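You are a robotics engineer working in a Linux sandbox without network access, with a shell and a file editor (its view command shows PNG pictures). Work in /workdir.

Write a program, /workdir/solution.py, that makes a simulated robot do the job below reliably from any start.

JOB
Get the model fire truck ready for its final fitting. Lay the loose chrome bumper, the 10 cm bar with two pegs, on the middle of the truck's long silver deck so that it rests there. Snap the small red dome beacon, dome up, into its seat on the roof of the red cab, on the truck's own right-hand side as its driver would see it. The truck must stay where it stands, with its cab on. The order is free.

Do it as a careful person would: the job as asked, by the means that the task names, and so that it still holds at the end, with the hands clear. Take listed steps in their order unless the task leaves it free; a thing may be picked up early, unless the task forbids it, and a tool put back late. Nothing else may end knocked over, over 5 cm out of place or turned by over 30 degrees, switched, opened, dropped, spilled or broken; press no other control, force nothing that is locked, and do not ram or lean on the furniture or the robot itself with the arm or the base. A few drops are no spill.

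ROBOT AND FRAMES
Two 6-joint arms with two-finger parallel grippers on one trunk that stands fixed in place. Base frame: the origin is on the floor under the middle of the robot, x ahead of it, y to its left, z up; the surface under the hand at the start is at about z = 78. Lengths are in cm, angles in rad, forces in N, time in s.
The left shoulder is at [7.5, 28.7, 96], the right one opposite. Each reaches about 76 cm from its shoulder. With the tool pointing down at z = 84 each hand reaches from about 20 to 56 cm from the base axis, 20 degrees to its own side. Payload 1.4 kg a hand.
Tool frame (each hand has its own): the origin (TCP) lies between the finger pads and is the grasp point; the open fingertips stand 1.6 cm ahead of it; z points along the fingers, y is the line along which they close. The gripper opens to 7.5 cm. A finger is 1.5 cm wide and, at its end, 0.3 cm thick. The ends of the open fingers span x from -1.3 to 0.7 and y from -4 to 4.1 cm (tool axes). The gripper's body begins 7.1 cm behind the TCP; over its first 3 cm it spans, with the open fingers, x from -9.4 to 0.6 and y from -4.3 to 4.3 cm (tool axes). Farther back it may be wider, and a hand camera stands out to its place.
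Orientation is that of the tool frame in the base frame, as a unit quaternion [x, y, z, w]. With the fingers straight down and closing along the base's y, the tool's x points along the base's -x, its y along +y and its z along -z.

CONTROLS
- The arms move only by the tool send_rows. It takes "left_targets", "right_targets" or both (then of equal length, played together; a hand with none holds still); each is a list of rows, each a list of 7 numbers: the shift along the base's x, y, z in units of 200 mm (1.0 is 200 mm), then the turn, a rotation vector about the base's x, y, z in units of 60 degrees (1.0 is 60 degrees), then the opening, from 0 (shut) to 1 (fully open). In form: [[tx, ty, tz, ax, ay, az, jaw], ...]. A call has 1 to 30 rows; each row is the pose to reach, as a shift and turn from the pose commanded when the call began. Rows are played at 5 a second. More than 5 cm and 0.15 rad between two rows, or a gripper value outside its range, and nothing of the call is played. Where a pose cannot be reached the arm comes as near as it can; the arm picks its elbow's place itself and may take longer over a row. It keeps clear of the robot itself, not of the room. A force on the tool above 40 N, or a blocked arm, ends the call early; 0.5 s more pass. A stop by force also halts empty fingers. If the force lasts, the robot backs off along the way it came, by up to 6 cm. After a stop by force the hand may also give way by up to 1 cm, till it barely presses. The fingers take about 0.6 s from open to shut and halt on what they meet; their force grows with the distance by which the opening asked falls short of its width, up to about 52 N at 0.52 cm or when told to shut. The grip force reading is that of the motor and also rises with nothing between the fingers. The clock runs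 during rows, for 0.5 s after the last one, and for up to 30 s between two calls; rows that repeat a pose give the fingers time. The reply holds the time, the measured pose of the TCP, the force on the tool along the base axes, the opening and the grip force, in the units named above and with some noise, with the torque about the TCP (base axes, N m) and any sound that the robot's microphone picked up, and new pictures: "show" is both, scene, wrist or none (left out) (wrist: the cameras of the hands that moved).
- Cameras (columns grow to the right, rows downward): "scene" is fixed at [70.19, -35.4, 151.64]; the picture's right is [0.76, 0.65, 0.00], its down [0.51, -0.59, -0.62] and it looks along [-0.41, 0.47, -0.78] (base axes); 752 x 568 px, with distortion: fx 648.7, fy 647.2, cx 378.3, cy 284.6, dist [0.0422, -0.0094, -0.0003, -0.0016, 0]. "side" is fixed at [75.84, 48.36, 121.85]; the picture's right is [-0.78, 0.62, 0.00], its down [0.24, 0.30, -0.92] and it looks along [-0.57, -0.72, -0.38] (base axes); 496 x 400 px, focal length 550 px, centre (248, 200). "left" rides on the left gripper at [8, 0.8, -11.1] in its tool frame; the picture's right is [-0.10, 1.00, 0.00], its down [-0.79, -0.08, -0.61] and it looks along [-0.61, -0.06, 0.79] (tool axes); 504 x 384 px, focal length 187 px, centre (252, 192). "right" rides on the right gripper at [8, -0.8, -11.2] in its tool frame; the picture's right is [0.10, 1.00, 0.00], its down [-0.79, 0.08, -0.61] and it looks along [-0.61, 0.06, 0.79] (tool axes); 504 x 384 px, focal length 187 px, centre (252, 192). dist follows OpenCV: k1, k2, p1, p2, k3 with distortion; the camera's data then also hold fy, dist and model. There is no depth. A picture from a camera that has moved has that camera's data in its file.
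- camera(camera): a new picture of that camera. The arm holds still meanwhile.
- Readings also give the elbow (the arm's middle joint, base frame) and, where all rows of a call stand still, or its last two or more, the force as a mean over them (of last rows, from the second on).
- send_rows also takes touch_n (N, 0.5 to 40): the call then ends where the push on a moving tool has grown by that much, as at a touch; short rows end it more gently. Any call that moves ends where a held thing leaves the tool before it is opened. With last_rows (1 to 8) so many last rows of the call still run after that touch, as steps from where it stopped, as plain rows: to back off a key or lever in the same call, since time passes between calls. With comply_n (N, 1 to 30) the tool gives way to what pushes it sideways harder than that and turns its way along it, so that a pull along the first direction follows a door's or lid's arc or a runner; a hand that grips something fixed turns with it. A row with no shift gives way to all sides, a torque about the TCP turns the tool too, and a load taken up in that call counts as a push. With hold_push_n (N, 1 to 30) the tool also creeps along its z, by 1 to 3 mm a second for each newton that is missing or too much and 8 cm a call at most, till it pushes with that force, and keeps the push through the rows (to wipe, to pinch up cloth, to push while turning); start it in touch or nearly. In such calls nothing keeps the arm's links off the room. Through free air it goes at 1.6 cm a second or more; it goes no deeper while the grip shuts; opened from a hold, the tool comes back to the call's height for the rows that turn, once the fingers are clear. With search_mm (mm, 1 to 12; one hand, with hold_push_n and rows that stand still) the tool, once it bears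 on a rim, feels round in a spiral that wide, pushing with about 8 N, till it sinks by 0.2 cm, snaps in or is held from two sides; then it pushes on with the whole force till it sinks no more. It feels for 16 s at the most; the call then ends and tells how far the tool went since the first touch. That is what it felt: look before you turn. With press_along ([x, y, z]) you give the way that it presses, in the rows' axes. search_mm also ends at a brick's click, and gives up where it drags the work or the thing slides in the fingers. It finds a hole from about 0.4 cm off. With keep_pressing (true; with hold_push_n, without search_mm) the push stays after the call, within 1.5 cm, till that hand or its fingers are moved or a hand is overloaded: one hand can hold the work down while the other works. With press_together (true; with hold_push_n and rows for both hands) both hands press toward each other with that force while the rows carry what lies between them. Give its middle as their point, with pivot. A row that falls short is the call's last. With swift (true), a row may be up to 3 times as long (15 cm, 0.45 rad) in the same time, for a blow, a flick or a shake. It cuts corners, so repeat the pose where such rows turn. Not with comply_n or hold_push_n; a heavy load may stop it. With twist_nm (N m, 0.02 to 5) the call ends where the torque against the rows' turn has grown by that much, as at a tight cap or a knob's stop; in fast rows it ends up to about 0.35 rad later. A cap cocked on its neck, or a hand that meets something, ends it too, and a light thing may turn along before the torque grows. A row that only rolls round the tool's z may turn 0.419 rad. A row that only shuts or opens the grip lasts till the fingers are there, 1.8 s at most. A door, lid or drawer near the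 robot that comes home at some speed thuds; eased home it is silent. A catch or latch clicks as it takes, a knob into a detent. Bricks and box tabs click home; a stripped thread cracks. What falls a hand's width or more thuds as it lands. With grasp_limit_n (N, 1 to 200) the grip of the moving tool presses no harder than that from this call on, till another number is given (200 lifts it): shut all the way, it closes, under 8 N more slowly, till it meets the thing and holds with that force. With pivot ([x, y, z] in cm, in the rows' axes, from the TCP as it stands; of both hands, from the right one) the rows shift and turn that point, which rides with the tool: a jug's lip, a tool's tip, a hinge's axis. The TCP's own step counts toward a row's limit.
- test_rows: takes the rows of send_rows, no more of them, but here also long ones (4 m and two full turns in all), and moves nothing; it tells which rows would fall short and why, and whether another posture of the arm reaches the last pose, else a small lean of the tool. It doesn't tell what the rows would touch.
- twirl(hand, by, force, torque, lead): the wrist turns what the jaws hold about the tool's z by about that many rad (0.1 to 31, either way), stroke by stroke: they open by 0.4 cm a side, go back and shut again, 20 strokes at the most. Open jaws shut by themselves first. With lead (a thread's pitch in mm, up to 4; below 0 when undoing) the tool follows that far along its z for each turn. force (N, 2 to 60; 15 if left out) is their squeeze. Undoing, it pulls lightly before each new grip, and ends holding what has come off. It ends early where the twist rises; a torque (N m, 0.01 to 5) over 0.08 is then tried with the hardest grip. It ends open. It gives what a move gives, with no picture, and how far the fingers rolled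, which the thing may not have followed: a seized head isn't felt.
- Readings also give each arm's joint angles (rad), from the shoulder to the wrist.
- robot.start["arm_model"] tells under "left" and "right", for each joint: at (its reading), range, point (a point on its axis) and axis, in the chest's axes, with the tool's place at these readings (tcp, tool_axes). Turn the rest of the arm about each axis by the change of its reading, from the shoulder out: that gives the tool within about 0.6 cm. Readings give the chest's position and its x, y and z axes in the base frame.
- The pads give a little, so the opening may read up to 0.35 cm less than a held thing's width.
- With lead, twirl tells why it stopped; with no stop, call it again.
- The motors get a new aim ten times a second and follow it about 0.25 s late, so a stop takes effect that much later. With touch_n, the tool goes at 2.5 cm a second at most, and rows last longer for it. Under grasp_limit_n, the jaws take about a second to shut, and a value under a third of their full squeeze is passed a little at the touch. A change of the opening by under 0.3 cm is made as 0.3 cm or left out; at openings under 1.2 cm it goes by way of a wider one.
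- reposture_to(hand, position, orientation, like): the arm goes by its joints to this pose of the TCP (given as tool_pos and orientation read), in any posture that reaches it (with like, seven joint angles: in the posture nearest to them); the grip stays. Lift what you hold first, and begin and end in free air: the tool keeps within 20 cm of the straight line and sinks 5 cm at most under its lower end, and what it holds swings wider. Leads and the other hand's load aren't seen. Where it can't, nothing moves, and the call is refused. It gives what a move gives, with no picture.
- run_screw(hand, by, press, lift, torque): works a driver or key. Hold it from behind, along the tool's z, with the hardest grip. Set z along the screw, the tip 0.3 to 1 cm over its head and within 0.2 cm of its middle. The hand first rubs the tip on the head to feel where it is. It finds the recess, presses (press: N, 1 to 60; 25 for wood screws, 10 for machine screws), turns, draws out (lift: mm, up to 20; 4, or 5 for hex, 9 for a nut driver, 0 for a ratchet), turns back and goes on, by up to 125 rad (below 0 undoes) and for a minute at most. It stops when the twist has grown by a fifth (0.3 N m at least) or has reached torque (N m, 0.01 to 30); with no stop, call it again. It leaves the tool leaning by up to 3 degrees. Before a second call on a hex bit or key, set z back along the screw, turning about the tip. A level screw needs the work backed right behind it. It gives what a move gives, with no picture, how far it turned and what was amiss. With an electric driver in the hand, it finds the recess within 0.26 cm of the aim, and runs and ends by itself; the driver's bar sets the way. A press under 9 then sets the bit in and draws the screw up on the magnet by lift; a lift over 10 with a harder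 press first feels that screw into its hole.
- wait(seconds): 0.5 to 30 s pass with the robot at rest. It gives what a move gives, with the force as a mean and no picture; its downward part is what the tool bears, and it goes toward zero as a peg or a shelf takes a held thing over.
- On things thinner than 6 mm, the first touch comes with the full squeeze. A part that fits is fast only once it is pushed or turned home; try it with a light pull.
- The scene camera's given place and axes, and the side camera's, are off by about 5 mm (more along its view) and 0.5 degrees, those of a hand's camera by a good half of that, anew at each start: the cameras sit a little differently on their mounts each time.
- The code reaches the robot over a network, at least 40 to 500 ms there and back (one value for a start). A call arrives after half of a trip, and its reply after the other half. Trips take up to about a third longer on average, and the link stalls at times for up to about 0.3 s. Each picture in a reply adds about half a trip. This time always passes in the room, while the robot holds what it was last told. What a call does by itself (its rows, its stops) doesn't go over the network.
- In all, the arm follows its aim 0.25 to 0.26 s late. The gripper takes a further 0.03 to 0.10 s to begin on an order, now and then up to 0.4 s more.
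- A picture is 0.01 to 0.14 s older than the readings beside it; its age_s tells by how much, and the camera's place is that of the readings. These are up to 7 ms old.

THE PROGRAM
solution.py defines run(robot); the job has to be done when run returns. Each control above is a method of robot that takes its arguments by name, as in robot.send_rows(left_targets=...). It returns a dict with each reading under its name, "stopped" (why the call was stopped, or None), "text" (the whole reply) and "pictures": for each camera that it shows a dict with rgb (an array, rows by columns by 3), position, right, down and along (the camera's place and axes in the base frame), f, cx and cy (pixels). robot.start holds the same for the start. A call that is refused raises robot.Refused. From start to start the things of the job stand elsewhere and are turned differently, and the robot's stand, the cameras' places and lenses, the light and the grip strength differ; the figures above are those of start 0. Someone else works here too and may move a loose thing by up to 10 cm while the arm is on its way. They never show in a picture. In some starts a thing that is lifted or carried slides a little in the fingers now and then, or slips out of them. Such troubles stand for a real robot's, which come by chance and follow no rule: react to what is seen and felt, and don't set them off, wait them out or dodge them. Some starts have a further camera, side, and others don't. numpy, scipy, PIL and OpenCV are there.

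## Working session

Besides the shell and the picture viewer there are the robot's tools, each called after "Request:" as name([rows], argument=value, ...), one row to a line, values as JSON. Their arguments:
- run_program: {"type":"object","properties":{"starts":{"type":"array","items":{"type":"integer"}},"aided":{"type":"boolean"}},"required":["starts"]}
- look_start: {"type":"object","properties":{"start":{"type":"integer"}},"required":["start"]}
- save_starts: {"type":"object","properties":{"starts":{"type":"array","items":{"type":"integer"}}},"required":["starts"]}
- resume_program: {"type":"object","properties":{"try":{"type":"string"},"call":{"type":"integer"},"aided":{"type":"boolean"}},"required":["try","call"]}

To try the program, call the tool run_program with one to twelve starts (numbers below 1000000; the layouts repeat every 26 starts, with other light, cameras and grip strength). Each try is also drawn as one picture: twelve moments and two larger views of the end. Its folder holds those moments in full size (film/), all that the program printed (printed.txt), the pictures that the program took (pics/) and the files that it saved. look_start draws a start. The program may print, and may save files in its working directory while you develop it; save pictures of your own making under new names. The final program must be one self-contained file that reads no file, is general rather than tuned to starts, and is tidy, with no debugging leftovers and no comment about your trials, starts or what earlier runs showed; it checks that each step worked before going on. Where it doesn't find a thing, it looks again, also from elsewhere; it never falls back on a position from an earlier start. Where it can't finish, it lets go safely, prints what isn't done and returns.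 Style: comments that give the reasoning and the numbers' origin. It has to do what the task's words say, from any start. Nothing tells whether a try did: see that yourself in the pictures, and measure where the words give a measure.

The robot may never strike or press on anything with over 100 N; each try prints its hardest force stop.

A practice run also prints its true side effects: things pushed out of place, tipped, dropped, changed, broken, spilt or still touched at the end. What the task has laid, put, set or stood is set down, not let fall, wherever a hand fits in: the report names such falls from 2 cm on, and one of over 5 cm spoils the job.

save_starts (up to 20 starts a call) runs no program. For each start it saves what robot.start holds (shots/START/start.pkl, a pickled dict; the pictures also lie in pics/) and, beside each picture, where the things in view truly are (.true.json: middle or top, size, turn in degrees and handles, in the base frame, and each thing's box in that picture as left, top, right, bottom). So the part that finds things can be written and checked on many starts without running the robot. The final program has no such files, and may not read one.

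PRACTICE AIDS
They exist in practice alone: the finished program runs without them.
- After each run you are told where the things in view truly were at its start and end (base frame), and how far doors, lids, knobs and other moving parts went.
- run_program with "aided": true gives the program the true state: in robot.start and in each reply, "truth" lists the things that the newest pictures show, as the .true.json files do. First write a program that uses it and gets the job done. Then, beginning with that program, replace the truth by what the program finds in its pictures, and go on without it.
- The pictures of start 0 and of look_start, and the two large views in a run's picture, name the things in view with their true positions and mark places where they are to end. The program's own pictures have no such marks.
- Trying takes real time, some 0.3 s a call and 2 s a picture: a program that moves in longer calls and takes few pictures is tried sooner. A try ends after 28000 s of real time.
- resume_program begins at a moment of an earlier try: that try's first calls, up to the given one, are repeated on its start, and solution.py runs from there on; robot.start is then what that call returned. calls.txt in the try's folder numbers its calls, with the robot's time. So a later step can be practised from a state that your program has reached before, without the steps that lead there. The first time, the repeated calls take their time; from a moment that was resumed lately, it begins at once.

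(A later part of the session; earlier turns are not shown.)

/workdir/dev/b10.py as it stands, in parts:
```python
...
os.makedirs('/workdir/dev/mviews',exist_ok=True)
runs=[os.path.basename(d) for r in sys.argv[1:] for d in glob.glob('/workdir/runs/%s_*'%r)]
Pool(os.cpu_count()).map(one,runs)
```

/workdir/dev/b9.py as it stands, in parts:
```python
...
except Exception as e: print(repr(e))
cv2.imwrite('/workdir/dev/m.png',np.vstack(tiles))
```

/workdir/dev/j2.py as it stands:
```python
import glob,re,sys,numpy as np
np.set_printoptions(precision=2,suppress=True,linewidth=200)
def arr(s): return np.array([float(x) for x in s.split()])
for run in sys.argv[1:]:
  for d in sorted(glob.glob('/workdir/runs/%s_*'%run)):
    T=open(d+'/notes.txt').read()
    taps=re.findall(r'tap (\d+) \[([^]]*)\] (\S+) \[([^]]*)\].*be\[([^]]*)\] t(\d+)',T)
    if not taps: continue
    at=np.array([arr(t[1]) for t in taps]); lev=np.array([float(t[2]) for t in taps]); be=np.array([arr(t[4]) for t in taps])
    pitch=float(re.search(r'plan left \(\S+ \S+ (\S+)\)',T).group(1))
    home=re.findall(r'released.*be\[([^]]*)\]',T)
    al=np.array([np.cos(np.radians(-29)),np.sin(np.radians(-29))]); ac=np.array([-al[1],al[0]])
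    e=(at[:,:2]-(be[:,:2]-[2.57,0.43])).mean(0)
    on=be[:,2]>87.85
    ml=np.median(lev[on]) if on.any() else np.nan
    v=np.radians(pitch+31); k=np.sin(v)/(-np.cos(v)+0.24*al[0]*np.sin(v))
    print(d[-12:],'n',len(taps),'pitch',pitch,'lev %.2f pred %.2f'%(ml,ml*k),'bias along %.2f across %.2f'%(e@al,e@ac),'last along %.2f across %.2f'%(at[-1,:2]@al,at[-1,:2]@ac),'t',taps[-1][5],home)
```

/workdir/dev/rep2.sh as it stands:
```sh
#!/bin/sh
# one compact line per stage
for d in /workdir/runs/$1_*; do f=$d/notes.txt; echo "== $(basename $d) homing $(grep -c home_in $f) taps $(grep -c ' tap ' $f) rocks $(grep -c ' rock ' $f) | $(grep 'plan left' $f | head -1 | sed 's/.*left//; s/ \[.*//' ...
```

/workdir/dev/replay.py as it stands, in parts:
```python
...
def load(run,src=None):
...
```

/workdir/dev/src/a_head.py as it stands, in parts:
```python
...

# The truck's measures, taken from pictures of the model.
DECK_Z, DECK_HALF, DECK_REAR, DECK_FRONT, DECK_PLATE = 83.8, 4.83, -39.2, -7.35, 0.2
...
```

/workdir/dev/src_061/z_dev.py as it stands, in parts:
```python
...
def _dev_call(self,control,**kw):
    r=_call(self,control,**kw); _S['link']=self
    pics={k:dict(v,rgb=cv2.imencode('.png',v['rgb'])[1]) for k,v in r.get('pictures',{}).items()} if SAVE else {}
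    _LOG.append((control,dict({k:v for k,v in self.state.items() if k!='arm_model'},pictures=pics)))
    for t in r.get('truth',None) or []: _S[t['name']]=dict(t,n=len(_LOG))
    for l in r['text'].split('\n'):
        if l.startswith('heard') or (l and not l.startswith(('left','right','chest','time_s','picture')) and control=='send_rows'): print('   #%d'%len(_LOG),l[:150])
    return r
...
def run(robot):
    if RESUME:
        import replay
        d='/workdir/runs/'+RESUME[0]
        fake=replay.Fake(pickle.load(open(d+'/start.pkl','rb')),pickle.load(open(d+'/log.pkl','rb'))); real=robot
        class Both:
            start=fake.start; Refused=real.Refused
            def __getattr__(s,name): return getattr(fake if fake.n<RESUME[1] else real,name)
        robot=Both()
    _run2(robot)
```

Request:
run_program(starts=[106,110,108,114,116,117,118,119,120,121], aided=true)

```text
start 106: the program ran to its end; ended at 170 s after 88 calls; force stops 0; side effects: none; picture: runs/064_start106/film.png
truly, at the start (base frame, cm): chrome bumper middle [52.1, -7.6, 79.4], turned 147.0 degrees; truck deck top [40.2, -8.8, 83.8], turned -90.0 degrees; truck cab middle [40.0, 9.8, 83.8], turned -90.0 degrees; boom rest middle [40.0, 2.3, 85.1], turned -90.0 degrees; front left wheel middle [35.8, 7.5, 80.1], turned to -0.0 degrees (shut 0.0, open 360.0); model fire truck middle [39.9, -7.9, 82.1], turned -90.0 degrees; front right wheel middle [44.2, 7.5, 80.1], turned to -0.0 degrees (shut 0.0, open 360.0); rear left wheel middle [36.5, -20.4, 80.1], turned to -0.0 degrees (shut 0.0, open 360.0); roof beacon middle [52.0, 7.0, 78.6], turned -90.0 degrees; rear right wheel middle [43.4, -20.4, 80.1], turned to -0.0 degrees (shut 0.0, open 360.0);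 wax tin middle [60.5, -48.0, 78.7], turned -90.0 degrees; dusting brush middle [55.7, -68.4, 78.5], turned -89.0 degrees; cement brush middle [59.5, -66.1, 78.3], turned -92.0 degrees
truly, at the end (base frame, cm): chrome bumper middle [40.4, -8.8, 85.0], turned -180.0 degrees; truck deck top [40.2, -9.0, 83.8], turned -90.0 degrees; truck cab middle [39.9, 9.6, 83.8], turned -89.0 degrees; rear left wheel middle [36.5, -20.6, 80.1], turned to 5.6 degrees (shut 0.0, open 360.0); rear right wheel middle [43.4, -20.6, 80.1], turned to 5.6 degrees (shut 0.0, open 360.0); roof beacon middle [42.5, 10.0, 87.7], turned -67.0 degrees; front right wheel middle [44.2, 7.3, 80.1], turned to 5.6 degrees (shut 0.0, open 360.0); model fire truck middle [39.9, -8.1, 82.1], turned -90.0 degrees; boom rest middle [40.0, 2.1, 85.1], turned -90.0 degrees; wax tin middle [60.5, -48.0, 78.7], turned -90.0 degrees
truly, parts that move: front left wheel turns from 0 (shut) to 360 (open) degrees: -0 at the start, -0 to 5.6 on the way, 5.6 at the end; front right wheel turns from 0 (shut) to 360 (open) degrees: -0 at the start, -0 to 5.6 on the way, 5.6 at the end; rear left wheel turns from 0 (shut) to 360 (open) degrees: -0 at the start, -0 to 5.6 on the way, 5.6 at the end; rear right wheel turns from 0 (shut) to 360 (open) degrees: -0 at the start, -0 to 5.6 on the way, 5.6 at the end; clothes peg leg turns from 0 (shut) to 14 (open) degrees: -0 at the start, -0 to -0 on the way, -0 at the end
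   #50 heard: snap

start 110: the program ran to its end; ended at 1813 s after 1096 calls; force stops 0; side effects: beacon on the floor; picture: runs/064_start110/film.png
truly, at the start (base frame, cm): chrome bumper middle [58.6, -26.6, 79.3], turned -3.0 degrees; truck deck top [45.2, -8.8, 83.8], turned -90.0 degrees; truck cab middle [45.0, 9.8, 83.8], turned -90.0 degrees; front left wheel middle [40.8, 7.5, 80.1], turned to -0.0 degrees (shut 0.0, open 360.0); boom rest middle [45.0, 2.3, 85.1], turned -90.0 degrees; model fire truck middle [44.9, -7.9, 82.1], turned -90.0 degrees; front right wheel middle [49.2, 7.5, 80.1], turned to -0.0 degrees (shut 0.0, open 360.0); rear left wheel middle [41.5, -20.4, 80.1], turned to -0.0 degrees (shut 0.0, open 360.0); roof beacon middle [57.0, 7.0, 78.6], turned -90.0 degrees; rear right wheel middle [48.4, -20.4, 80.1], turned to -0.0 degrees (shut 0.0, open 360.0)
truly, at the end (base frame, cm): chrome bumper middle [58.6, -26.6, 79.3], turned -3.0 degrees; truck deck top [45.3, -8.7, 83.8], turned -90.0 degrees; truck cab middle [45.1, 10.1, 83.8], turned -91.0 degrees; rear left wheel middle [41.6, -20.3, 80.1], turned to -5.8 degrees (shut 0.0, open 360.0); rear right wheel middle [48.5, -20.3, 80.1], turned to -5.5 degrees (shut 0.0, open 360.0); boom rest middle [45.0, 2.5, 85.1], turned -90.0 degrees; front right wheel middle [49.2, 7.6, 80.1], turned to -5.5 degrees (shut 0.0, open 360.0); model fire truck middle [45.0, -7.8, 82.1], turned -90.0 degrees
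truly, parts that move: front left wheel turns from 0 (shut) to 360 (open) degrees: -0 at the start, -5.6 to -0 on the way, -5.5 at the end; front right wheel turns from 0 (shut) to 360 (open) degrees: -0 at the start, -5.7 to -0 on the way, -5.5 at the end; rear left wheel turns from 0 (shut) to 360 (open) degrees: -0 at the start, -5.8 to -0 on the way, -5.8 at the end; rear right wheel turns from 0 (shut) to 360 (open) degrees: -0 at the start, -5.6 to -0 on the way, -5.5 at the end; magnifier head turns from -15 (shut) to 60 (open) degrees: -0 at the start, -0 to -0 on the way, -0 at the end
seat_beacon: the beacon doesn't snap in
seat_beacon: the beacon doesn't snap in
seat_beacon: the beacon doesn't snap in
   #1059 heard: thud, thud, thud
   #1059 stopped in row 11 (left hand): the held thing left the tool; the commanded pose is now the measured one
seat_beacon: the right arm was stopped: stopped in row 11 (left hand): the held thing left the tool; the commanded pose is now the measured one
   #1060 heard: thud
seat_beacon: the beacon is not to be seen
Not done: the beacon is not in its seat
lay_bumper: the right hand can't reach far enough
lay_bumper: the right hand can't reach far enough
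lay_bumper: the right hand can't reach far enough
lay_bumper: the right hand can't reach far enough
lay_bumper: the right hand can't reach far enough
Not done: the bumper is not on the deck

start 108: the program ran to its end; ended at 201 s after 116 calls; force stops 2, the hardest at 40 N; side effects: none; picture: runs/064_start108/film.png
truly, at the start (base frame, cm): chrome bumper middle [55.8, -24.8, 79.2], turned 24.0 degrees; truck deck top [45.2, -8.8, 83.8], turned -90.0 degrees; truck cab middle [45.0, 9.8, 83.8], turned -90.0 degrees; front left wheel middle [40.8, 7.5, 80.1], turned to -0.0 degrees (shut 0.0, open 360.0); boom rest middle [45.0, 2.3, 85.1], turned -90.0 degrees; model fire truck middle [44.9, -7.9, 82.1], turned -90.0 degrees; front right wheel middle [49.2, 7.5, 80.1], turned to -0.0 degrees (shut 0.0, open 360.0); rear left wheel middle [41.5, -20.4, 80.1], turned to -0.0 degrees (shut 0.0, open 360.0); roof beacon middle [57.0, 7.0, 78.6], turned -90.0 degrees; rear right wheel middle [48.4, -20.4, 80.1], turned to -0.0 degrees (shut 0.0, open 360.0)
truly, at the end (base frame, cm): chrome bumper middle [45.7, -8.1, 85.0], turned 1.0 degrees; truck deck top [45.2, -8.6, 83.8], turned -90.0 degrees; truck cab middle [44.8, 10.1, 83.8], turned -88.0 degrees; rear left wheel middle [41.6, -20.2, 80.1], turned to -5.6 degrees (shut 0.0, open 360.0); rear right wheel middle [48.5, -20.2, 80.1], turned to -5.7 degrees (shut 0.0, open 360.0); roof beacon middle [47.4, 10.5, 87.7], turned -66.0 degrees; front left wheel middle [40.8, 7.7, 80.1], turned to -5.5 degrees (shut 0.0, open 360.0); boom rest middle [45.0, 2.5, 85.1], turned -90.0 degrees
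truly, parts that move: front left wheel turns from 0 (shut) to 360 (open) degrees: -0 at the start, -5.6 to -0 on the way, -5.5 at the end; front right wheel turns from 0 (shut) to 360 (open) degrees: -0 at the start, -5.6 to -0 on the way, -5.6 at the end; rear left wheel turns from 0 (shut) to 360 (open) degrees: -0 at the start, -5.6 to -0 on the way, -5.6 at the end; rear right wheel turns from 0 (shut) to 360 (open) degrees: -0 at the start, -5.7 to -0 on the way, -5.7 at the end; boom turns from 0 (shut) to 45 (open) degrees: 0 at the start, 0 to 0 on the way, 0 at the end
   #53 heard: snap
   #75 stops so far: 1, the hardest at 40 N
   #75 stopped in row 5 (right hand): the force on the tool passed its limit at 40 N (the readings are from after the stop); the commanded pose is now the me
lay_bumper: the right arm was stopped: stopped in row 5 (right hand): the force on the tool passed its limit at 40 N (the readings are from after the stop); the commanded pose is now the measured one
   #76 stops so far: 1, the hardest at 40 N
   #77 stops so far: 1, the hardest at 40 N
   #79 stops so far: 1, the hardest at 40 N
   #81 stops so far: 1, the hardest at 40 N
   #83 stops so far: 1, the hardest at 40 N
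   #85 stops so far: 1, the hardest at 40 N
   #87 stops so far: 1, the hardest at 40 N
   #89 stops so far: 1, the hardest at 40 N
   #91 stops so far: 2, the hardest at 40 N
   #91 stopped in row 5 (right hand): the force on the tool passed its limit at 40 N (the readings are from after the stop); the commanded pose is now the me
lay_bumper: the right arm was stopped: stopped in row 5 (right hand): the force on the tool passed its limit at 40 N (the readings are from after the stop); the commanded pose is now the measured one
   #92 stops so far: 2, the hardest at 40 N
   #93 stops so far: 2, the hardest at 40 N
   #95 stops so far: 2, the hardest at 40 N
   #97 stops so far: 2, the hardest at 40 N
   #99 stops so far: 2, the hardest at 40 N
   #101 stops so far: 2, the hardest at 40 N
   #102 stops so far: 2, the hardest at 40 N
   #104 stops so far: 2, the hardest at 40 N
   #105 stops so far: 2, the hardest at 40 N
   #107 stops so far: 2, the hardest at 40 N
   #108 stops so far: 2, the hardest at 40 N
   #109 stops so far: 2, the hardest at 40 N
   #110 stops so far: 2, the hardest at 40 N
   #112 stops so far: 2, the hardest at 40 N
   #113 stops so far: 2, the hardest at 40 N
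   #115 stops so far: 2, the hardest at 40 N
   #116 stops so far: 2, the hardest at 40 N

start 114: the program ran to its end; ended at 163 s after 98 calls; force stops 0; side effects: none; picture: runs/064_start114/film.png
truly, at the start (base frame, cm): chrome bumper middle [57.3, -10.0, 79.3], turned 146.0 degrees; truck deck top [45.2, -8.8, 83.8], turned -90.0 degrees; truck cab middle [45.0, 9.8, 83.8], turned -90.0 degrees; front left wheel middle [40.8, 7.5, 80.1], turned to -0.0 degrees (shut 0.0, open 360.0); boom rest middle [45.0, 2.3, 85.1], turned -90.0 degrees; front right wheel middle [49.2, 7.5, 80.1], turned to -0.0 degrees (shut 0.0, open 360.0); model fire truck middle [44.9, -7.9, 82.1], turned -90.0 degrees; rear left wheel middle [41.5, -20.4, 80.1], turned to -0.0 degrees (shut 0.0, open 360.0); rear right wheel middle [48.4, -20.4, 80.1], turned to -0.0 degrees (shut 0.0, open 360.0); roof beacon middle [57.0, 7.0, 78.6], turned -90.0 degrees; wax tin middle [65.5, -48.0, 78.7], turned -90.0 degrees
truly, at the end (base frame, cm): chrome bumper middle [45.4, -9.7, 85.0], turned 180.0 degrees; truck deck top [45.2, -9.0, 83.8], turned -90.0 degrees; truck cab middle [45.1, 9.5, 83.8], turned -91.0 degrees; rear left wheel middle [41.5, -20.6, 80.1], turned to 5.5 degrees (shut 0.0, open 360.0); rear right wheel middle [48.4, -20.6, 80.1], turned to 5.6 degrees (shut 0.0, open 360.0); roof beacon middle [47.7, 9.9, 87.7], turned -70.0 degrees; front left wheel middle [40.8, 7.3, 80.1], turned to 5.6 degrees (shut 0.0, open 360.0); model fire truck middle [44.9, -8.1, 82.1], turned -90.0 degrees
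truly, parts that move: front left wheel turns from 0 (shut) to 360 (open) degrees: -0 at the start, -0 to 5.7 on the way, 5.6 at the end; front right wheel turns from 0 (shut) to 360 (open) degrees: -0 at the start, -0 to 5.7 on the way, 5.6 at the end; rear left wheel turns from 0 (shut) to 360 (open) degrees: -0 at the start, -0 to 5.5 on the way, 5.5 at the end; rear right wheel turns from 0 (shut) to 360 (open) degrees: -0 at the start, -0 to 5.7 on the way, 5.6 at the end; magnifier head turns from -15 (shut) to 60 (open) degrees: -0 at the start, -0 to -0 on the way, -0 at the end
   #62 heard: snap

start 116: the program ran to its end; ended at 261 s after 161 calls; force stops 0; side effects: none; picture: runs/064_start116/film.png
truly, at the start (base frame, cm): chrome bumper middle [54.3, -23.0, 79.2], turned 10.0 degrees; truck deck top [45.2, -8.8, 83.8], turned -90.0 degrees; truck cab middle [45.0, 9.8, 83.8], turned -90.0 degrees; front left wheel middle [40.8, 7.5, 80.1], turned to -0.0 degrees (shut 0.0, open 360.0); boom rest middle [45.0, 2.3, 85.1], turned -90.0 degrees; front right wheel middle [49.2, 7.5, 80.1], turned to -0.0 degrees (shut 0.0, open 360.0); model fire truck middle [44.9, -7.9, 82.1], turned -90.0 degrees; roof beacon middle [57.0, 7.0, 78.6], turned -90.0 degrees; rear left wheel middle [41.5, -20.4, 80.1], turned to -0.0 degrees (shut 0.0, open 360.0); rear right wheel middle [48.4, -20.4, 80.1], turned to -0.0 degrees (shut 0.0, open 360.0); wax tin middle [65.5, -48.0, 78.7], turned -90.0 degrees
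truly, at the end (base frame, cm): chrome bumper middle [45.0, -9.0, 85.0], turned 2.0 degrees; truck deck top [45.2, -9.0, 83.8], turned -90.0 degrees; truck cab middle [44.8, 9.6, 83.8], turned -89.0 degrees; rear left wheel middle [41.5, -20.6, 80.1], turned to 5.7 degrees (shut 0.0, open 360.0); rear right wheel middle [48.4, -20.6, 80.1], turned to 5.6 degrees (shut 0.0, open 360.0); roof beacon middle [47.4, 10.0, 87.7], turned -71.0 degrees; front left wheel middle [40.7, 7.3, 80.1], turned to 5.7 degrees (shut 0.0, open 360.0); model fire truck middle [44.9, -8.1, 82.1], turned -90.0 degrees
truly, parts that move: front left wheel turns from 0 (shut) to 360 (open) degrees: -0 at the start, -0 to 6 on the way, 5.7 at the end; front right wheel turns from 0 (shut) to 360 (open) degrees: -0 at the start, -0 to 5.6 on the way, 5.2 at the end; rear left wheel turns from 0 (shut) to 360 (open) degrees: -0 at the start, -0 to 5.7 on the way, 5.7 at the end; rear right wheel turns from 0 (shut) to 360 (open) degrees: -0 at the start, -0 to 5.9 on the way, 5.6 at the end
   #127 heard: snap

start 117: the program ran to its end; ended at 488 s after 309 calls; force stops 0; side effects: none; picture: runs/064_start117/film.png
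truly, at the start (base frame, cm): chrome bumper middle [50.1, -6.1, 79.2], turned 161.0 degrees; truck deck top [40.2, -8.8, 83.8], turned -90.0 degrees; truck cab middle [40.0, 9.8, 83.8], turned -90.0 degrees; front left wheel middle [35.8, 7.5, 80.1], turned to -0.0 degrees (shut 0.0, open 360.0); boom rest middle [40.0, 2.4, 85.1], turned -90.0 degrees; front right wheel middle [44.2, 7.5, 80.1], turned to -0.0 degrees (shut 0.0, open 360.0); model fire truck middle [39.9, -7.9, 82.1], turned -90.0 degrees; roof beacon middle [52.0, 7.0, 78.6], turned -90.0 degrees; rear left wheel middle [36.5, -20.4, 80.1], turned to -0.0 degrees (shut 0.0, open 360.0); rear right wheel middle [43.4, -20.4, 80.1], turned to -0.0 degrees (shut 0.0, open 360.0); wax tin middle [60.5, -48.0, 78.7], turned -90.0 degrees; dusting brush middle [55.7, -68.4, 78.5], turned -89.0 degrees
truly, at the end (base frame, cm): chrome bumper middle [40.2, -8.5, 85.0], turned 179.0 degrees; truck deck top [40.2, -8.6, 83.8], turned -90.0 degrees; truck cab middle [40.0, 10.1, 83.8], turned -90.0 degrees; rear left wheel middle [36.5, -20.2, 80.1], turned to -5.6 degrees (shut 0.0, open 360.0); rear right wheel middle [43.4, -20.2, 80.1], turned to -5.6 degrees (shut 0.0, open 360.0); roof beacon middle [42.6, 10.5, 87.7], turned -73.0 degrees; front left wheel middle [35.8, 7.7, 80.1], turned to -5.6 degrees (shut 0.0, open 360.0); model fire truck middle [39.9, -7.7, 82.1], turned -90.0 degrees; front right wheel middle [44.2, 7.7, 80.1], turned to -5.6 degrees (shut 0.0, open 360.0); boom rest middle [40.0, 2.5, 85.1], turned -90.0 degrees; wax tin middle [60.5, -48.0, 78.7], turned -90.0 degrees; clothes peg leg middle [57.0, 59.0, 79.0], turned to -0.0 degrees (shut 0.0, open 14.0)
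truly, parts that move: front left wheel turns from 0 (shut) to 360 (open) degrees: -0 at the start, -5.6 to -0 on the way, -5.6 at the end; front right wheel turns from 0 (shut) to 360 (open) degrees: -0 at the start, -5.6 to -0 on the way, -5.6 at the end; rear left wheel turns from 0 (shut) to 360 (open) degrees: -0 at the start, -5.6 to -0 on the way, -5.6 at the end; rear right wheel turns from 0 (shut) to 360 (open) degrees: -0 at the start, -5.6 to -0 on the way, -5.6 at the end; clothes peg leg turns from 0 (shut) to 14 (open) degrees: -0 at the start, -0 to -0 on the way, -0 at the end; clothes peg leg turns from 0 (shut) to 14 (open) degrees: -0 at the start, -0 to -0 on the way, -0 at the end; clothes peg leg turns from 0 (shut) to 14 (open) degrees: -0 at the start, -0 to -0 on the way, -0 at the end
   #257 heard: snap
lay_bumper: the bumper is not where it was
lay_bumper: the bumper is not where it was

start 118: the program ran to its end; ended at 133 s after 77 calls; force stops 0; side effects: none; picture: runs/064_start118/film.png
truly, at the start (base frame, cm): chrome bumper middle [56.1, -26.8, 79.2], turned -155.0 degrees; truck deck top [45.2, -8.8, 83.8], turned -90.0 degrees; truck cab middle [45.0, 9.8, 83.8], turned -90.0 degrees; front left wheel middle [40.8, 7.5, 80.1], turned to -0.0 degrees (shut 0.0, open 360.0); boom rest middle [45.0, 2.3, 85.1], turned -90.0 degrees; front right wheel middle [49.2, 7.5, 80.1], turned to -0.0 degrees (shut 0.0, open 360.0); model fire truck middle [44.9, -7.9, 82.1], turned -90.0 degrees; roof beacon middle [57.0, 7.0, 78.6], turned -90.0 degrees; rear left wheel middle [41.5, -20.4, 80.1], turned to -0.0 degrees (shut 0.0, open 360.0); rear right wheel middle [48.4, -20.4, 80.1], turned to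 -0.0 degrees (shut 0.0, open 360.0); wax tin middle [65.5, -48.0, 78.7], turned -90.0 degrees
truly, at the end (base frame, cm): chrome bumper middle [45.0, -9.6, 85.0], turned 1.0 degrees; truck deck top [45.0, -9.0, 83.8], turned -91.0 degrees; truck cab middle [44.9, 9.5, 83.8], turned -90.0 degrees; rear left wheel middle [41.3, -20.6, 80.1], turned to 5.6 degrees (shut 0.0, open 360.0); rear right wheel middle [48.2, -20.7, 80.1], turned to 6.1 degrees (shut 0.0, open 360.0); roof beacon middle [47.5, 9.9, 87.7], turned -71.0 degrees; front left wheel middle [40.8, 7.3, 80.1], turned to 5.3 degrees (shut 0.0, open 360.0); model fire truck middle [44.8, -8.2, 82.1], turned -91.0 degrees
truly, parts that move: front left wheel turns from 0 (shut) to 360 (open) degrees: -0 at the start, -0 to 5.6 on the way, 5.3 at the end; front right wheel turns from 0 (shut) to 360 (open) degrees: -0 at the start, -0 to 6.7 on the way, 6.7 at the end; rear left wheel turns from 0 (shut) to 360 (open) degrees: -0 at the start, -0 to 5.6 on the way, 5.6 at the end; rear right wheel turns from 0 (shut) to 360 (open) degrees: -0 at the start, -0 to 6.1 on the way, 6.1 at the end; boom turns from 0 (shut) to 45 (open) degrees: 0 at the start, 0 to 0 on the way, 0 at the end
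   #41 heard: snap

start 119: the program ran to its end; ended at 171 s after 81 calls; force stops 0; side effects: none; picture: runs/064_start119/film.png
truly, at the start (base frame, cm): chrome bumper middle [52.4, -13.3, 79.3], turned 148.0 degrees; truck deck top [40.2, -13.8, 83.8], turned -90.0 degrees; truck cab middle [40.0, 4.8, 83.8], turned -90.0 degrees; front left wheel middle [35.8, 2.5, 80.1], turned to -0.0 degrees (shut 0.0, open 360.0); boom rest middle [40.0, -2.7, 85.1], turned -90.0 degrees; front right wheel middle [44.2, 2.5, 80.1], turned to -0.0 degrees (shut 0.0, open 360.0); model fire truck middle [39.9, -12.9, 82.1], turned -90.0 degrees; rear left wheel middle [36.5, -25.4, 80.1], turned to -0.0 degrees (shut 0.0, open 360.0); roof beacon middle [52.0, 2.0, 78.6], turned -90.0 degrees; rear right wheel middle [43.4, -25.4, 80.1], turned to -0.0 degrees (shut 0.0, open 360.0); wax tin middle [60.5, -53.0, 78.7], turned -90.0 degrees
truly, at the end (base frame, cm): chrome bumper middle [40.5, -13.6, 85.0], turned 179.0 degrees; truck deck top [40.2, -14.0, 83.8], turned -90.0 degrees; truck cab middle [39.9, 4.6, 83.8], turned -89.0 degrees; rear left wheel middle [36.5, -25.6, 80.1], turned to 5.6 degrees (shut 0.0, open 360.0); rear right wheel middle [43.4, -25.6, 80.1], turned to 5.6 degrees (shut 0.0, open 360.0); model fire truck middle [39.9, -13.1, 82.1], turned -90.0 degrees; roof beacon middle [42.5, 5.1, 87.7], turned -71.0 degrees; boom rest middle [40.0, -2.9, 85.1], turned -90.0 degrees; front left wheel middle [35.8, 2.3, 80.1], turned to 5.6 degrees (shut 0.0, open 360.0)
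truly, parts that move: front left wheel turns from 0 (shut) to 360 (open) degrees: -0 at the start, -0 to 5.6 on the way, 5.6 at the end; front right wheel turns from 0 (shut) to 360 (open) degrees: -0 at the start, -0 to 5.6 on the way, 5.6 at the end; rear left wheel turns from 0 (shut) to 360 (open) degrees: -0 at the start, -0 to 5.6 on the way, 5.6 at the end; rear right wheel turns from 0 (shut) to 360 (open) degrees: -0 at the start, -0 to 5.6 on the way, 5.6 at the end; clothes peg leg turns from 0 (shut) to 14 (open) degrees: -0 at the start, -0 to -0 on the way, -0 at the end; magnifier head turns from -15 (shut) to 60 (open) degrees: -0 at the start, -0 to -0 on the way, -0 at the end; boom turns from 0 (shut) to 45 (open) degrees: 0 at the start, 0 to 0 on the way, 0 at the end
   #46 heard: snap

start 120: the program ran to its end; ended at 232 s after 107 calls; force stops 0; side effects: none; picture: runs/064_start120/film.png
truly, at the start (base frame, cm): chrome bumper middle [57.0, -20.8, 79.4], turned -149.0 degrees; truck deck top [45.2, -8.8, 83.8], turned -90.0 degrees; truck cab middle [45.0, 9.8, 83.8], turned -90.0 degrees; front left wheel middle [40.8, 7.5, 80.1], turned to -0.0 degrees (shut 0.0, open 360.0); boom rest middle [45.0, 2.3, 85.1], turned -90.0 degrees; front right wheel middle [49.2, 7.5, 80.1], turned to -0.0 degrees (shut 0.0, open 360.0); model fire truck middle [44.9, -7.9, 82.1], turned -90.0 degrees; roof beacon middle [57.0, 7.0, 78.6], turned -90.0 degrees; rear left wheel middle [41.5, -20.4, 80.1], turned to -0.0 degrees (shut 0.0, open 360.0); rear right wheel middle [48.4, -20.4, 80.1], turned to -0.0 degrees (shut 0.0, open 360.0); wax tin middle [65.5, -48.0, 78.7], turned -90.0 degrees
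truly, at the end (base frame, cm): chrome bumper middle [46.4, -8.8, 85.0], turned -179.0 degrees; truck deck top [45.2, -8.9, 83.8], turned -90.0 degrees; truck cab middle [45.0, 9.8, 83.8], turned -90.0 degrees; rear left wheel middle [41.5, -20.5, 80.1], turned to 1.3 degrees (shut 0.0, open 360.0); rear right wheel middle [48.4, -20.5, 80.1], turned to 1.3 degrees (shut 0.0, open 360.0)
truly, parts that move: front left wheel turns from 0 (shut) to 360 (open) degrees: -0 at the start, -0 to 5.8 on the way, 1.3 at the end; front right wheel turns from 0 (shut) to 360 (open) degrees: -0 at the start, -0 to 5.8 on the way, 1.3 at the end; rear left wheel turns from 0 (shut) to 360 (open) degrees: -0 at the start, -0 to 5.8 on the way, 1.3 at the end; rear right wheel turns from 0 (shut) to 360 (open) degrees: -0 at the start, -0 to 5.8 on the way, 1.3 at the end; magnifier head turns from -15 (shut) to 60 (open) degrees: -0 at the start, -0 to -0 on the way, -0 at the end; boom turns from 0 (shut) to 45 (open) degrees: 0 at the start, 0 to 0 on the way, 0 at the end
seat_beacon: the beacon is not in the fingers
   #29 heard: thud
   #29 stopped in row 5 (left hand): the held thing left the tool; the commanded pose is now the measured one
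seat_beacon: the left arm was stopped: stopped in row 5 (left hand): the held thing left the tool; the commanded pose is now the measured one
seat_beacon: the beacon is not where it was
seat_beacon: the beacon is not where it was
seat_beacon: the beacon is not where it was
Not done: the beacon is not in its seat

start 121: the program ran to its end; ended at 377 s after 245 calls; force stops 1, the hardest at 40 N; side effects: none; picture: runs/064_start121/film.png
truly, at the start (base frame, cm): chrome bumper middle [62.8, -12.3, 79.2], turned 173.0 degrees; truck deck top [50.2, -3.8, 83.8], turned -90.0 degrees; truck cab middle [50.0, 14.8, 83.8], turned -90.0 degrees; rear left wheel middle [46.5, -15.4, 80.1], turned to -0.0 degrees (shut 0.0, open 360.0); front left wheel middle [45.8, 12.5, 80.1], turned to -0.0 degrees (shut 0.0, open 360.0); boom rest middle [50.0, 7.3, 85.1], turned -90.0 degrees; model fire truck middle [49.9, -2.9, 82.1], turned -90.0 degrees; rear right wheel middle [53.4, -15.4, 80.1], turned to -0.0 degrees (shut 0.0, open 360.0); front right wheel middle [54.2, 12.5, 80.1], turned to -0.0 degrees (shut 0.0, open 360.0); roof beacon middle [62.0, 12.0, 78.6], turned -90.0 degrees
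truly, at the end (base frame, cm): chrome bumper middle [49.7, -4.0, 85.0], turned -178.0 degrees; truck deck top [50.2, -3.5, 83.8], turned -90.0 degrees; truck cab middle [49.9, 15.2, 83.8], turned -89.0 degrees; rear left wheel middle [46.6, -15.1, 80.1], turned to -11.4 degrees (shut 0.0, open 360.0); roof beacon middle [52.5, 15.6, 87.7], turned -43.0 degrees; front left wheel middle [45.8, 12.8, 80.1], turned to -3.9 degrees (shut 0.0, open 360.0); rear right wheel middle [53.5, -15.1, 80.2], turned to -10.6 degrees (shut 0.0, open 360.0); boom rest middle [50.0, 7.7, 85.1], turned -90.0 degrees
truly, parts that move: rear left wheel turns from 0 (shut) to 360 (open) degrees: -0 at the start, -11.4 to 0.7 on the way, -11.4 at the end; front left wheel turns from 0 (shut) to 360 (open) degrees: -0 at the start, -6.2 to 0.7 on the way, -3.9 at the end; rear right wheel turns from 0 (shut) to 360 (open) degrees: -0 at the start, -10.6 to 0.8 on the way, -10.6 at the end; front right wheel turns from 0 (shut) to 360 (open) degrees: -0 at the start, -11 to 0.7 on the way, -9.5 at the end; boom turns from 0 (shut) to 45 (open) degrees: 0 at the start, 0 to 0 on the way, 0 at the end; boom extension slides from 0 (shut) to 150 (open) mm: 0 at the start, 0 to 0 on the way, 0 at the end
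40 N
   #169 stops so far: 1, the hardest at 40 N
   #171 stops so far: 1, the hardest at 40 N
   #172 stops so far: 1, the hardest at 40 N
   #173 stops so far: 1, the hardest at 40 N
   #175 stops so far: 1, the hardest at 40 N
   #176 stops so far: 1, the hardest at 40 N
   #177 stops so far: 1, the hardest at 40 N
   #179 stops so far: 1, the hardest at 40 N
   #180 stops so far: 1, the hardest at 40 N
   #181 stops so far: 1, the hardest at 40 N
   #183 stops so far: 1, the hardest at 40 N
   #184 stops so far: 1, the hardest at 40 N
   #185 stops so far: 1, the hardest at 40 N
   #187 stops so far: 1, the hardest at 40 N
   #188 stops so far: 1, the hardest at 40 N
   #189 stops so far: 1, the hardest at 40 N
   #191 stops so far: 1, the hardest at 40 N
   #192 stops so far: 1, the hardest at 40 N
   #193 stops so far: 1, the hardest at 40 N
   #195 stops so far: 1, the hardest at 40 N
   #196 stops so far: 1, the hardest at 40 N
   #197 stops so far: 1, the hardest at 40 N
   #199 stops so far: 1, the hardest at 40 N
   #200 stops so far: 1, the hardest at 40 N
   #201 stops so far: 1, the hardest at 40 N
   #203 stops so far: 1, the hardest at 40 N
   #204 stops so far: 1, the hardest at 40 N
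   #205 stops so far: 1, the hardest at 40 N
   #207 stops so far: 1, the hardest at 40 N
   #208 stops so far: 1, the hardest at 40 N
   #209 heard: snap
   #209 stops so far: 1, the hardest at 40 N
   #211 stops so far: 1, the hardest at 40 N
   #213 stops so far: 1, the hardest at 40 N
   #214 stops so far: 1, the hardest at 40 N
   #216 stops so far: 1, the hardest at 40 N
   #217 stops so far: 1, the hardest at 40 N
   #218 stops so far: 1, the hardest at 40 N
   #219 stops so far: 1, the hardest at 40 N
   #221 stops so far: 1, the hardest at 40 N
   #223 stops so far: 1, the hardest at 40 N
   #225 stops so far: 1, the hardest at 40 N
   #227 stops so far: 1, the hardest at 40 N
   #229 stops so far: 1, the hardest at 40 N
   #230 stops so far: 1, the hardest at 40 N
   #232 stops so far: 1, the hardest at 40 N
   #233 stops so far: 1, the hardest at 40 N
   #235 stops so far: 1, the hardest at 40 N
   #236 stops so far: 1, the hardest at 40 N
   #237 stops so far: 1, the hardest at 40 N
   #238 stops so far: 1, the hardest at 40 N
   #240 stops so far: 1, the hardest at 40 N
   #241 stops so far: 1, the hardest at 40 N
   #243 stops so far: 1, the hardest at 40 N
   #244 stops so far: 1, the hardest at 40 N
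   #245 stops so far: 1, the hardest at 40 N
```

```bash
cd /workdir/dev; sed -i "s/'time_s','picture'))/'time_s','picture','stops so'))/" src/z_dev.py; ./rep2.sh 064 | grep -v "reach far" | cut -c1-200; python3 j2.py 064; cl() { sed 's/<[lr] dp[^R]*dR\[[^]]*\]//; s/  */ /g; s/\[ /[/g; s/ \]/]/g' ../runs/$1/notes.txt | cut -c1-150; }; cl 064_start120 | sed -n '5,40p'
```

```text
== 064_start106 homing 17 taps 2 rocks 0 |  (13.07 -55 15) t0 w0.59  |  right (19.08 (-90 (-0.15 0 0) 2.80 0) 0 16 0)  w 1.39 t10 y148  | bu[  0.5 -18.4  85. ] t0 y-180
== 064_start108 homing 24 taps 1 rocks 0 |  (24.12 -55 27) t2 w0.6  |  right (28.00 (0 (2.00 0 0) 3.90 8) 0 20 0)  w 2.58 t2 y25  | bu[  0.9 -18.2  85. ] t0 y1
#75 TROUBLE lay_bumper the right arm was stopped: stopped in row 5 (right hand): the force on the tool passed its limit at 40 N (the readings are from after the stop); the commanded pose is 
#91 TROUBLE lay_bumper the right arm was stopped: stopped in row 5 (right hand): the force on the tool passed its limit at 40 N (the readings are from after the stop); the commanded pose is 
== 064_start110 homing 32 taps 237 rocks 0 |  (24.12 -55 27) t20 w0.58  |  right (10.00 (90 (-0.15 0 0) 2.80 0) 0 0 -4)   | 
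#395 TROUBLE seat_beacon the beacon doesn't snap in be[ 2.4 1. 88.6] t25 y-76> bu[ 13.7 -36.6 79.3] t2 y-3 
#724 TROUBLE seat_beacon the beacon doesn't snap in be[ 2.3 0.9 88.3] t36 y-80> bu[ 13.4 -36.6 79.3] t2 y-3 
#1055 TROUBLE seat_beacon the beacon doesn't snap in be[ 2.5 0.6 88.5] t39 y-79> bu[ 13.5 -36.7 79.3] t2 y-3 
#1059 TROUBLE seat_beacon the right arm was stopped: stopped in row 11 (left hand): the held thing left the tool; the commanded pose is now the measured one be[-22.2 28.3 98.4] t61 y-35(old)
#1071 TROUBLE seat_beacon the beacon is not to be seen be[-22.2 28.3 98.4] t61 y-35(old)> bu[ 13.5 -36.7 79.3] t2 y-3 
== 064_start114 homing 17 taps 4 rocks 0 |  (26.50 -50 30) t1 w0.59  |  right (24.00 (-90 (-0.15 0 0) 2.80 0) 0 24 0)  w 1.4 t3 y145  | bu[  0.3 -19.2  85. ] t0 y180
== 064_start116 homing 19 taps 16 rocks 7 |  (27.12 -55 30) t2 w0.6  |  right (16.00 (0 (2.00 0 0) 3.90 8) 0 8 0)  w 2.58 t0 y11  | bu[  0.2 -18.6  85. ] t0 y2
== 064_start117 homing 11 taps 57 rocks 0 |  (15.12 -55 18) t5 w0.6  |  left (36.00 (90 (-0.10 -2.40 0) 2.80 10) 0 16 4)  w 1.32 t3 y161  | bu[  0.2 -18.6  85. ] t0 y179
#272 TROUBLE lay_bumper the bumper is not where it was be[ 2.6 0.4 87.7] t0 y-73> bu[ 8.9 -7.5 79.2] t0 y161 
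#279 TROUBLE lay_bumper the bumper is not where it was be[ 2.6 0.4 87.7] t0 y-73> bu[ 8.9 -7.5 79.2] t0 y161 
== 064_start118 homing 12 taps 1 rocks 0 |  (24.82 -50 27) t2 w0.6  |  right (12.00 (90 (-0.15 0 0) 2.80 0) 0 12 0)  w 1.38 t3 y-154  | bu[  0.1 -19.1  85. ] t0 y1
== 064_start119 homing 15 taps 1 rocks 0 |  (23.50 -50 27) t2 w0.62  |  right (12.00 (-90 (-0.15 0 0) 2.80 0) 0 12 0)  w 1.4 t2 y148  | bu[  0.6 -18.2  85. ] t0 y179
== 064_start120 homing 8 taps 0 rocks 0 |  (27.12 -55 30) t0 w0.53  |  right (20.00 (180 (2.00 0 0) 3.90 8) 0 12 0)  w 2.58 t6 y-148  | bu[  1.4 -18.6  85. ] t0 y-179
#28 TROUBLE seat_beacon the beacon is not in the fingers be[11.7 -2.4 81.1] t0 y-90> bu[ 12. -30.4 79.4] t3 y-149 
#29 TROUBLE seat_beacon the left arm was stopped: stopped in row 5 (left hand): the held thing left the tool; the commanded pose is now the measured one be[ 7.2 -15.8 78.5] t107 y-99> bu[ 12
#45 TROUBLE seat_beacon the beacon is not where it was be[ 9.7 -14.2 78.5] t103 y-174> bu[ 12. -30.4 79.4] t3 y-149 
#60 TROUBLE seat_beacon the beacon is not where it was be[ 9.7 -14.2 78.5] t103 y-174> bu[ 12. -30.4 79.4] t3 y-149 
#75 TROUBLE seat_beacon the beacon is not where it was be[ 9.7 -14.2 78.5] t103 y-174> bu[ 12. -30.4 79.4] t3 y-149 
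== 064_start121 homing 11 taps 26 rocks 28 |  (40.26 -55 33) t10 w0.62  |  right (67.66 (-90 (-0.15 0 0) 2.80 0) 0 36 -12)  w 1.4 t0 y167  | bu[ -0.2 -19.2  85. ] t0 y-178
#19 TROUBLE seat_beacon the left arm was stopped: stopped in row 5 (left hand): the force on the tool passed its limit at 40 N (the readings are from after the stop); the commanded pose is n
064_start106 n 2 pitch 15.0 lev 0.03 pred -0.04 bias along 0.04 across 0.05 last along 0.08 across 0.04 t 1 [' 2.6  0.4 87.7']
064_start108 n 1 pitch 27.0 lev nan pred nan bias along 0.18 across -0.04 last along 0.22 across -0.05 t 1 [' 2.6  0.4 87.7']
064_start110 n 237 pitch 27.0 lev 0.12 pred -0.29 bias along 0.05 across 0.07 last along -0.19 across 0.14 t 39 []
064_start114 n 4 pitch 30.0 lev -0.02 pred 0.06 bias along -0.17 across -0.01 last along -0.05 across -0.06 t 0 [' 2.6  0.4 87.7']
064_start116 n 16 pitch 30.0 lev 0.02 pred -0.06 bias along -0.02 across -0.05 last along -0.19 across -0.05 t 11 [' 2.6  0.4 87.7']
064_start117 n 57 pitch 18.0 lev -0.04 pred 0.06 bias along -0.01 across -0.04 last along 0.05 across -0.07 t 3 [' 2.6  0.4 87.7']
064_start118 n 1 pitch 27.0 lev nan pred nan bias along -0.04 across -0.06 last along 0.00 across -0.07 t 2 [' 2.6  0.4 87.7']
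064_start119 n 1 pitch 27.0 lev nan pred nan bias along 0.02 across -0.04 last along 0.07 across -0.06 t 1 [' 2.6  0.5 87.7']
064_start121 n 26 pitch 33.0 lev -0.09 pred 0.32 bias along 0.04 across -0.11 last along 0.06 across -0.09 t 3 [' 2.6  0.4 87.7']
#12 lookout be[12. -2.6 78.6] t0 y-90> True 
#12 plan left (27.12 -55 30) [12.2 -2.8 78.8] 
#14 hover ((0.29 [12.3 -2.5 78.8])) be[12. -2.6 78.6] t0 y-90> 
#17 home_in [0.18 -0.15 0.18] 
#18 touch be[12. -2.6 78.6] t0 y-90> 0.90 0.23 
#20 home_in [-0.08 0.15 -0.07] 
#22 home_in [0.06 0.12 0.04] 
#24 home_in [-0.06 0.06 -0.01] 
#24 before close be[12. -2.6 78.6] t0 y-90> [0.46 -0. 1.46] 
#26 closed be[11.9 -2.5 78.6] t0 y-90> 0.53 [-0.07 0.07 -0.02] 
#28 TROUBLE seat_beacon the beacon is not in the fingers be[11.7 -2.4 81.1] t0 y-90> bu[12. -30.4 79.4] t3 y-149 
#29 TROUBLE seat_beacon the left arm was stopped: stopped in row 5 (left hand): the held thing left the tool; the commanded pose is now the measured o
#36 seek beacon ((0.19 [9.9 -14.6 78.8]) (0.08 [18.3 15.6 78.8])) 
#38 lookout be[9.7 -14.2 78.5] t103 y-174> True 
#41 touch be[9.7 -14.2 78.5] t103 y-174> 0.90 0.08 
#43 lookout be[9.7 -14.2 78.5] t103 y-174> True 
#43 plan left (99.31 -85 45) [9.9 -14.6 78.8] 
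#45 hover () be[9.7 -14.2 78.5] t103 y-174> 
#45 TROUBLE seat_beacon the beacon is not where it was be[9.7 -14.2 78.5] t103 y-174> bu[12. -30.4 79.4] t3 y-149 
#51 seek beacon ((0.19 [9.9 -14.6 78.8]) (0.08 [18.3 15.6 78.8])) 
#53 lookout be[9.7 -14.2 78.5] t103 y-174> True 
#56 touch be[9.7 -14.2 78.5] t103 y-174> 0.90 0.07 
#58 lookout be[9.7 -14.2 78.5] t103 y-174> True 
#58 plan left (96.22 -85 45) [9.9 -14.6 78.8] 
#60 hover () be[9.7 -14.2 78.5] t103 y-174> 
#60 TROUBLE seat_beacon the beacon is not where it was be[9.7 -14.2 78.5] t103 y-174> bu[12. -30.4 79.4] t3 y-149 
#66 seek beacon ((0.19 [9.9 -14.6 78.8]) (0.09 [18.3 15.6 78.8])) 
#68 lookout be[9.7 -14.2 78.5] t103 y-174> True 
#71 touch be[9.7 -14.2 78.5] t103 y-174> 0.90 0.08 
#73 lookout be[9.7 -14.2 78.5] t103 y-174> True 
#73 plan left (95.88 -85 45) [9.9 -14.6 78.8] 
#75 hover () be[9.7 -14.2 78.5] t103 y-174> 
#75 TROUBLE seat_beacon the beacon is not where it was be[9.7 -14.2 78.5] t103 y-174> bu[12. -30.4 79.4] t3 y-149 
#81 sight bumper 0.64 [12.77 -30.08 78.] ([12.89 -30.04 78.] 3.67) bu[12. -30.4 79.4] t3 y-149
#83 lookout be[9.7 -14.2 78.5] t103 y-174> True 
#83 sight bumper 0.14 [13.69 -41.24 78.] None bu[12. -30.4 79.4] t3 y-149
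```

```bash
cd /workdir/dev; cl() { sed 's/<[lr] dp[^R]*dR\[[^]]*\]//; s/  */ /g; s/\[ /[/g; s/ \]/]/g' ../runs/$1/notes.txt | cut -c1-150; }; cl 064_start110 | grep -B3 -A5 "before close"; cl 064_start121 | grep -B3 -A2 TROUBLE;  cl 064_start121 | grep -A3 "before close"; cl 064_start108 | grep -B4  TROUBLE; cl 064_start110 | tail -8
cat > sh2.py <<'E'
# usage: sh2.py run:n ...  (zoom at the tips)
import sys,pickle,cv2,numpy as np,glob
ims=[];C={}
for a in sys.argv[1:]:
    r,n=a.split(':'); r=r.replace('_','_start')
    if r not in C: C[r]=pickle.load(open('/workdir/runs/'+r+'/log.pkl','rb'))
    p=list(C[r][int(n)-1][1]['pictures'].values())[0]; im=cv2.imdecode(p['rgb'],1)[150:190,232:272]
    im=cv2.resize(im,(240,240),interpolation=cv2.INTER_CUBIC); ims.append(cv2.putText(im,a,(3,15),0,.5,(255,255,0)))
while len(ims)%3 and len(ims)>3: ims.append(ims[0]*0)
cv2.imwrite('/workdir/dev/m.png',np.vstack([np.hstack(ims[i:i+3]) for i in range(0,len(ims),3)])[...,::-1])
E
python3 sh2.py 061_110:41 061_110:43 061_110:45 064_120:24 064_120:26 064_120:28 061_104:31 061_104:33 061_104:35; grep "before close" ../runs/061_start104/notes.txt | cut -c1-5
```

```text
#65 home_in [0.16 -0.16 0.18] 
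#67 home_in [-0.14 0.05 -0.16] 
#69 home_in [-0.03 -0. 0.02] 
#69 before close be[12. -2.9 78.6] t0 y-90> [0.39 -0. 1.45] 
#71 closed be[12.2 -3.2 78.6] t20 y-101> 0.58 [0.09 -0.05 0.17] 
#73 lifted be[12.3 -3.2 81.3] t20 y-100> 0.58 [0.29 0. 1.51] 
#75 over seat True be[2.7 -0.1 90.7] t18 y-76> 0.58 [251.41 172.22] [251.9 173.17] 
#77 home_in [0.26 -0.04 0.36] 
#79 home_in [-0.04 0.11 -0.14] 
#13 hover ((0.31 [12. -2.7 78.8])) be[12. -2.7 78.6] t0 y-90> 
#16 home_in [-0.11 -0.15 -0.43] 
#18 home_in [-0.07 -0.11 -0.34] 
#19 TROUBLE seat_beacon the left arm was stopped: stopped in row 5 (left hand): the force on the tool passed its limit at 40 N (the readings are from 
#24 seek beacon ((0.21 [12.1 -2.8 78.8]) (0.07 [18.4 15.2 78.8])) 
#26 lookout be[12. -2.8 78.6] t0 y-90> True 
#41 before close be[12. -3. 78.6] t0 y-90> [0.32 0. 1.52] 
#43 closed be[12.1 -3.2 78.6] t10 y-67> 0.62 [-0.01 0.01 0.01] 
#45 lifted be[12.1 -3.2 81.2] t10 y-67> 0.62 [0.2 -0.05 1.59] 
#47 over seat True be[2.4 0.4 90.6] t11 y-42> 0.62 [247.88 169.42] [247.83 170.83] 
#72 track bumper ([10.15 -29.14 78.1] 0.42) bu[11. -29.2 79.2] t0 y25
#72 home_in [-0.19 -0.22 0.02] 
#74 track bumper ([10.16 -29.2 78.14] 0.42) bu[11. -29.2 79.2] t0 y25
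#74 home_in [-0.03 -0.1 -0.02] 
#75 TROUBLE lay_bumper the right arm was stopped: stopped in row 5 (right hand): the force on the tool passed its limit at 40 N (the readings are from
--
#88 track bumper ([10.14 -29.14 78.35] 0.42) bu[11. -29.2 79.2] t0 y25
#88 home_in [-0.22 -0.06 -0.2] 
#90 track bumper ([10.17 -29.13 78.38] 0.43) bu[11. -29.2 79.2] t0 y25
#90 home_in [-0.07 -0.02 -0.18] 
#91 TROUBLE lay_bumper the right arm was stopped: stopped in row 5 (right hand): the force on the tool passed its limit at 40 N (the readings are from
#1089 plan right (10.60 (90 (-0.15 0 0) 2.80 0) 0 0 -4) 
#1089 TROUBLE lay_bumper the right hand can't reach far enough be[-22.2 28.3 98.4] t61 y-35(old)> bu[13.5 -36.7 79.3] t2 y-3 
#1092 sight bumper 0.63 [12.8 -36.6 78.] ([12.79 -36.57 78.] -0.05) bu[13.5 -36.7 79.3] t2 y-3
#1094 lookout be[-22.2 28.3 98.4] t61 y-35(old)> True 
#1094 sight bumper 0.70 [12.79 -36.57 78.] ([12.88 -36.63 78.] -0.05) bu[13.5 -36.7 79.3] t2 y-3
#1094 plan right (10.00 (90 (-0.15 0 0) 2.80 0) 0 0 -4) 
#1094 TROUBLE lay_bumper the right hand can't reach far enough be[-22.2 28.3 98.4] t61 y-35(old)> bu[13.5 -36.7 79.3] t2 y-3 
#1096 cpu 66.68 
#49 b
```

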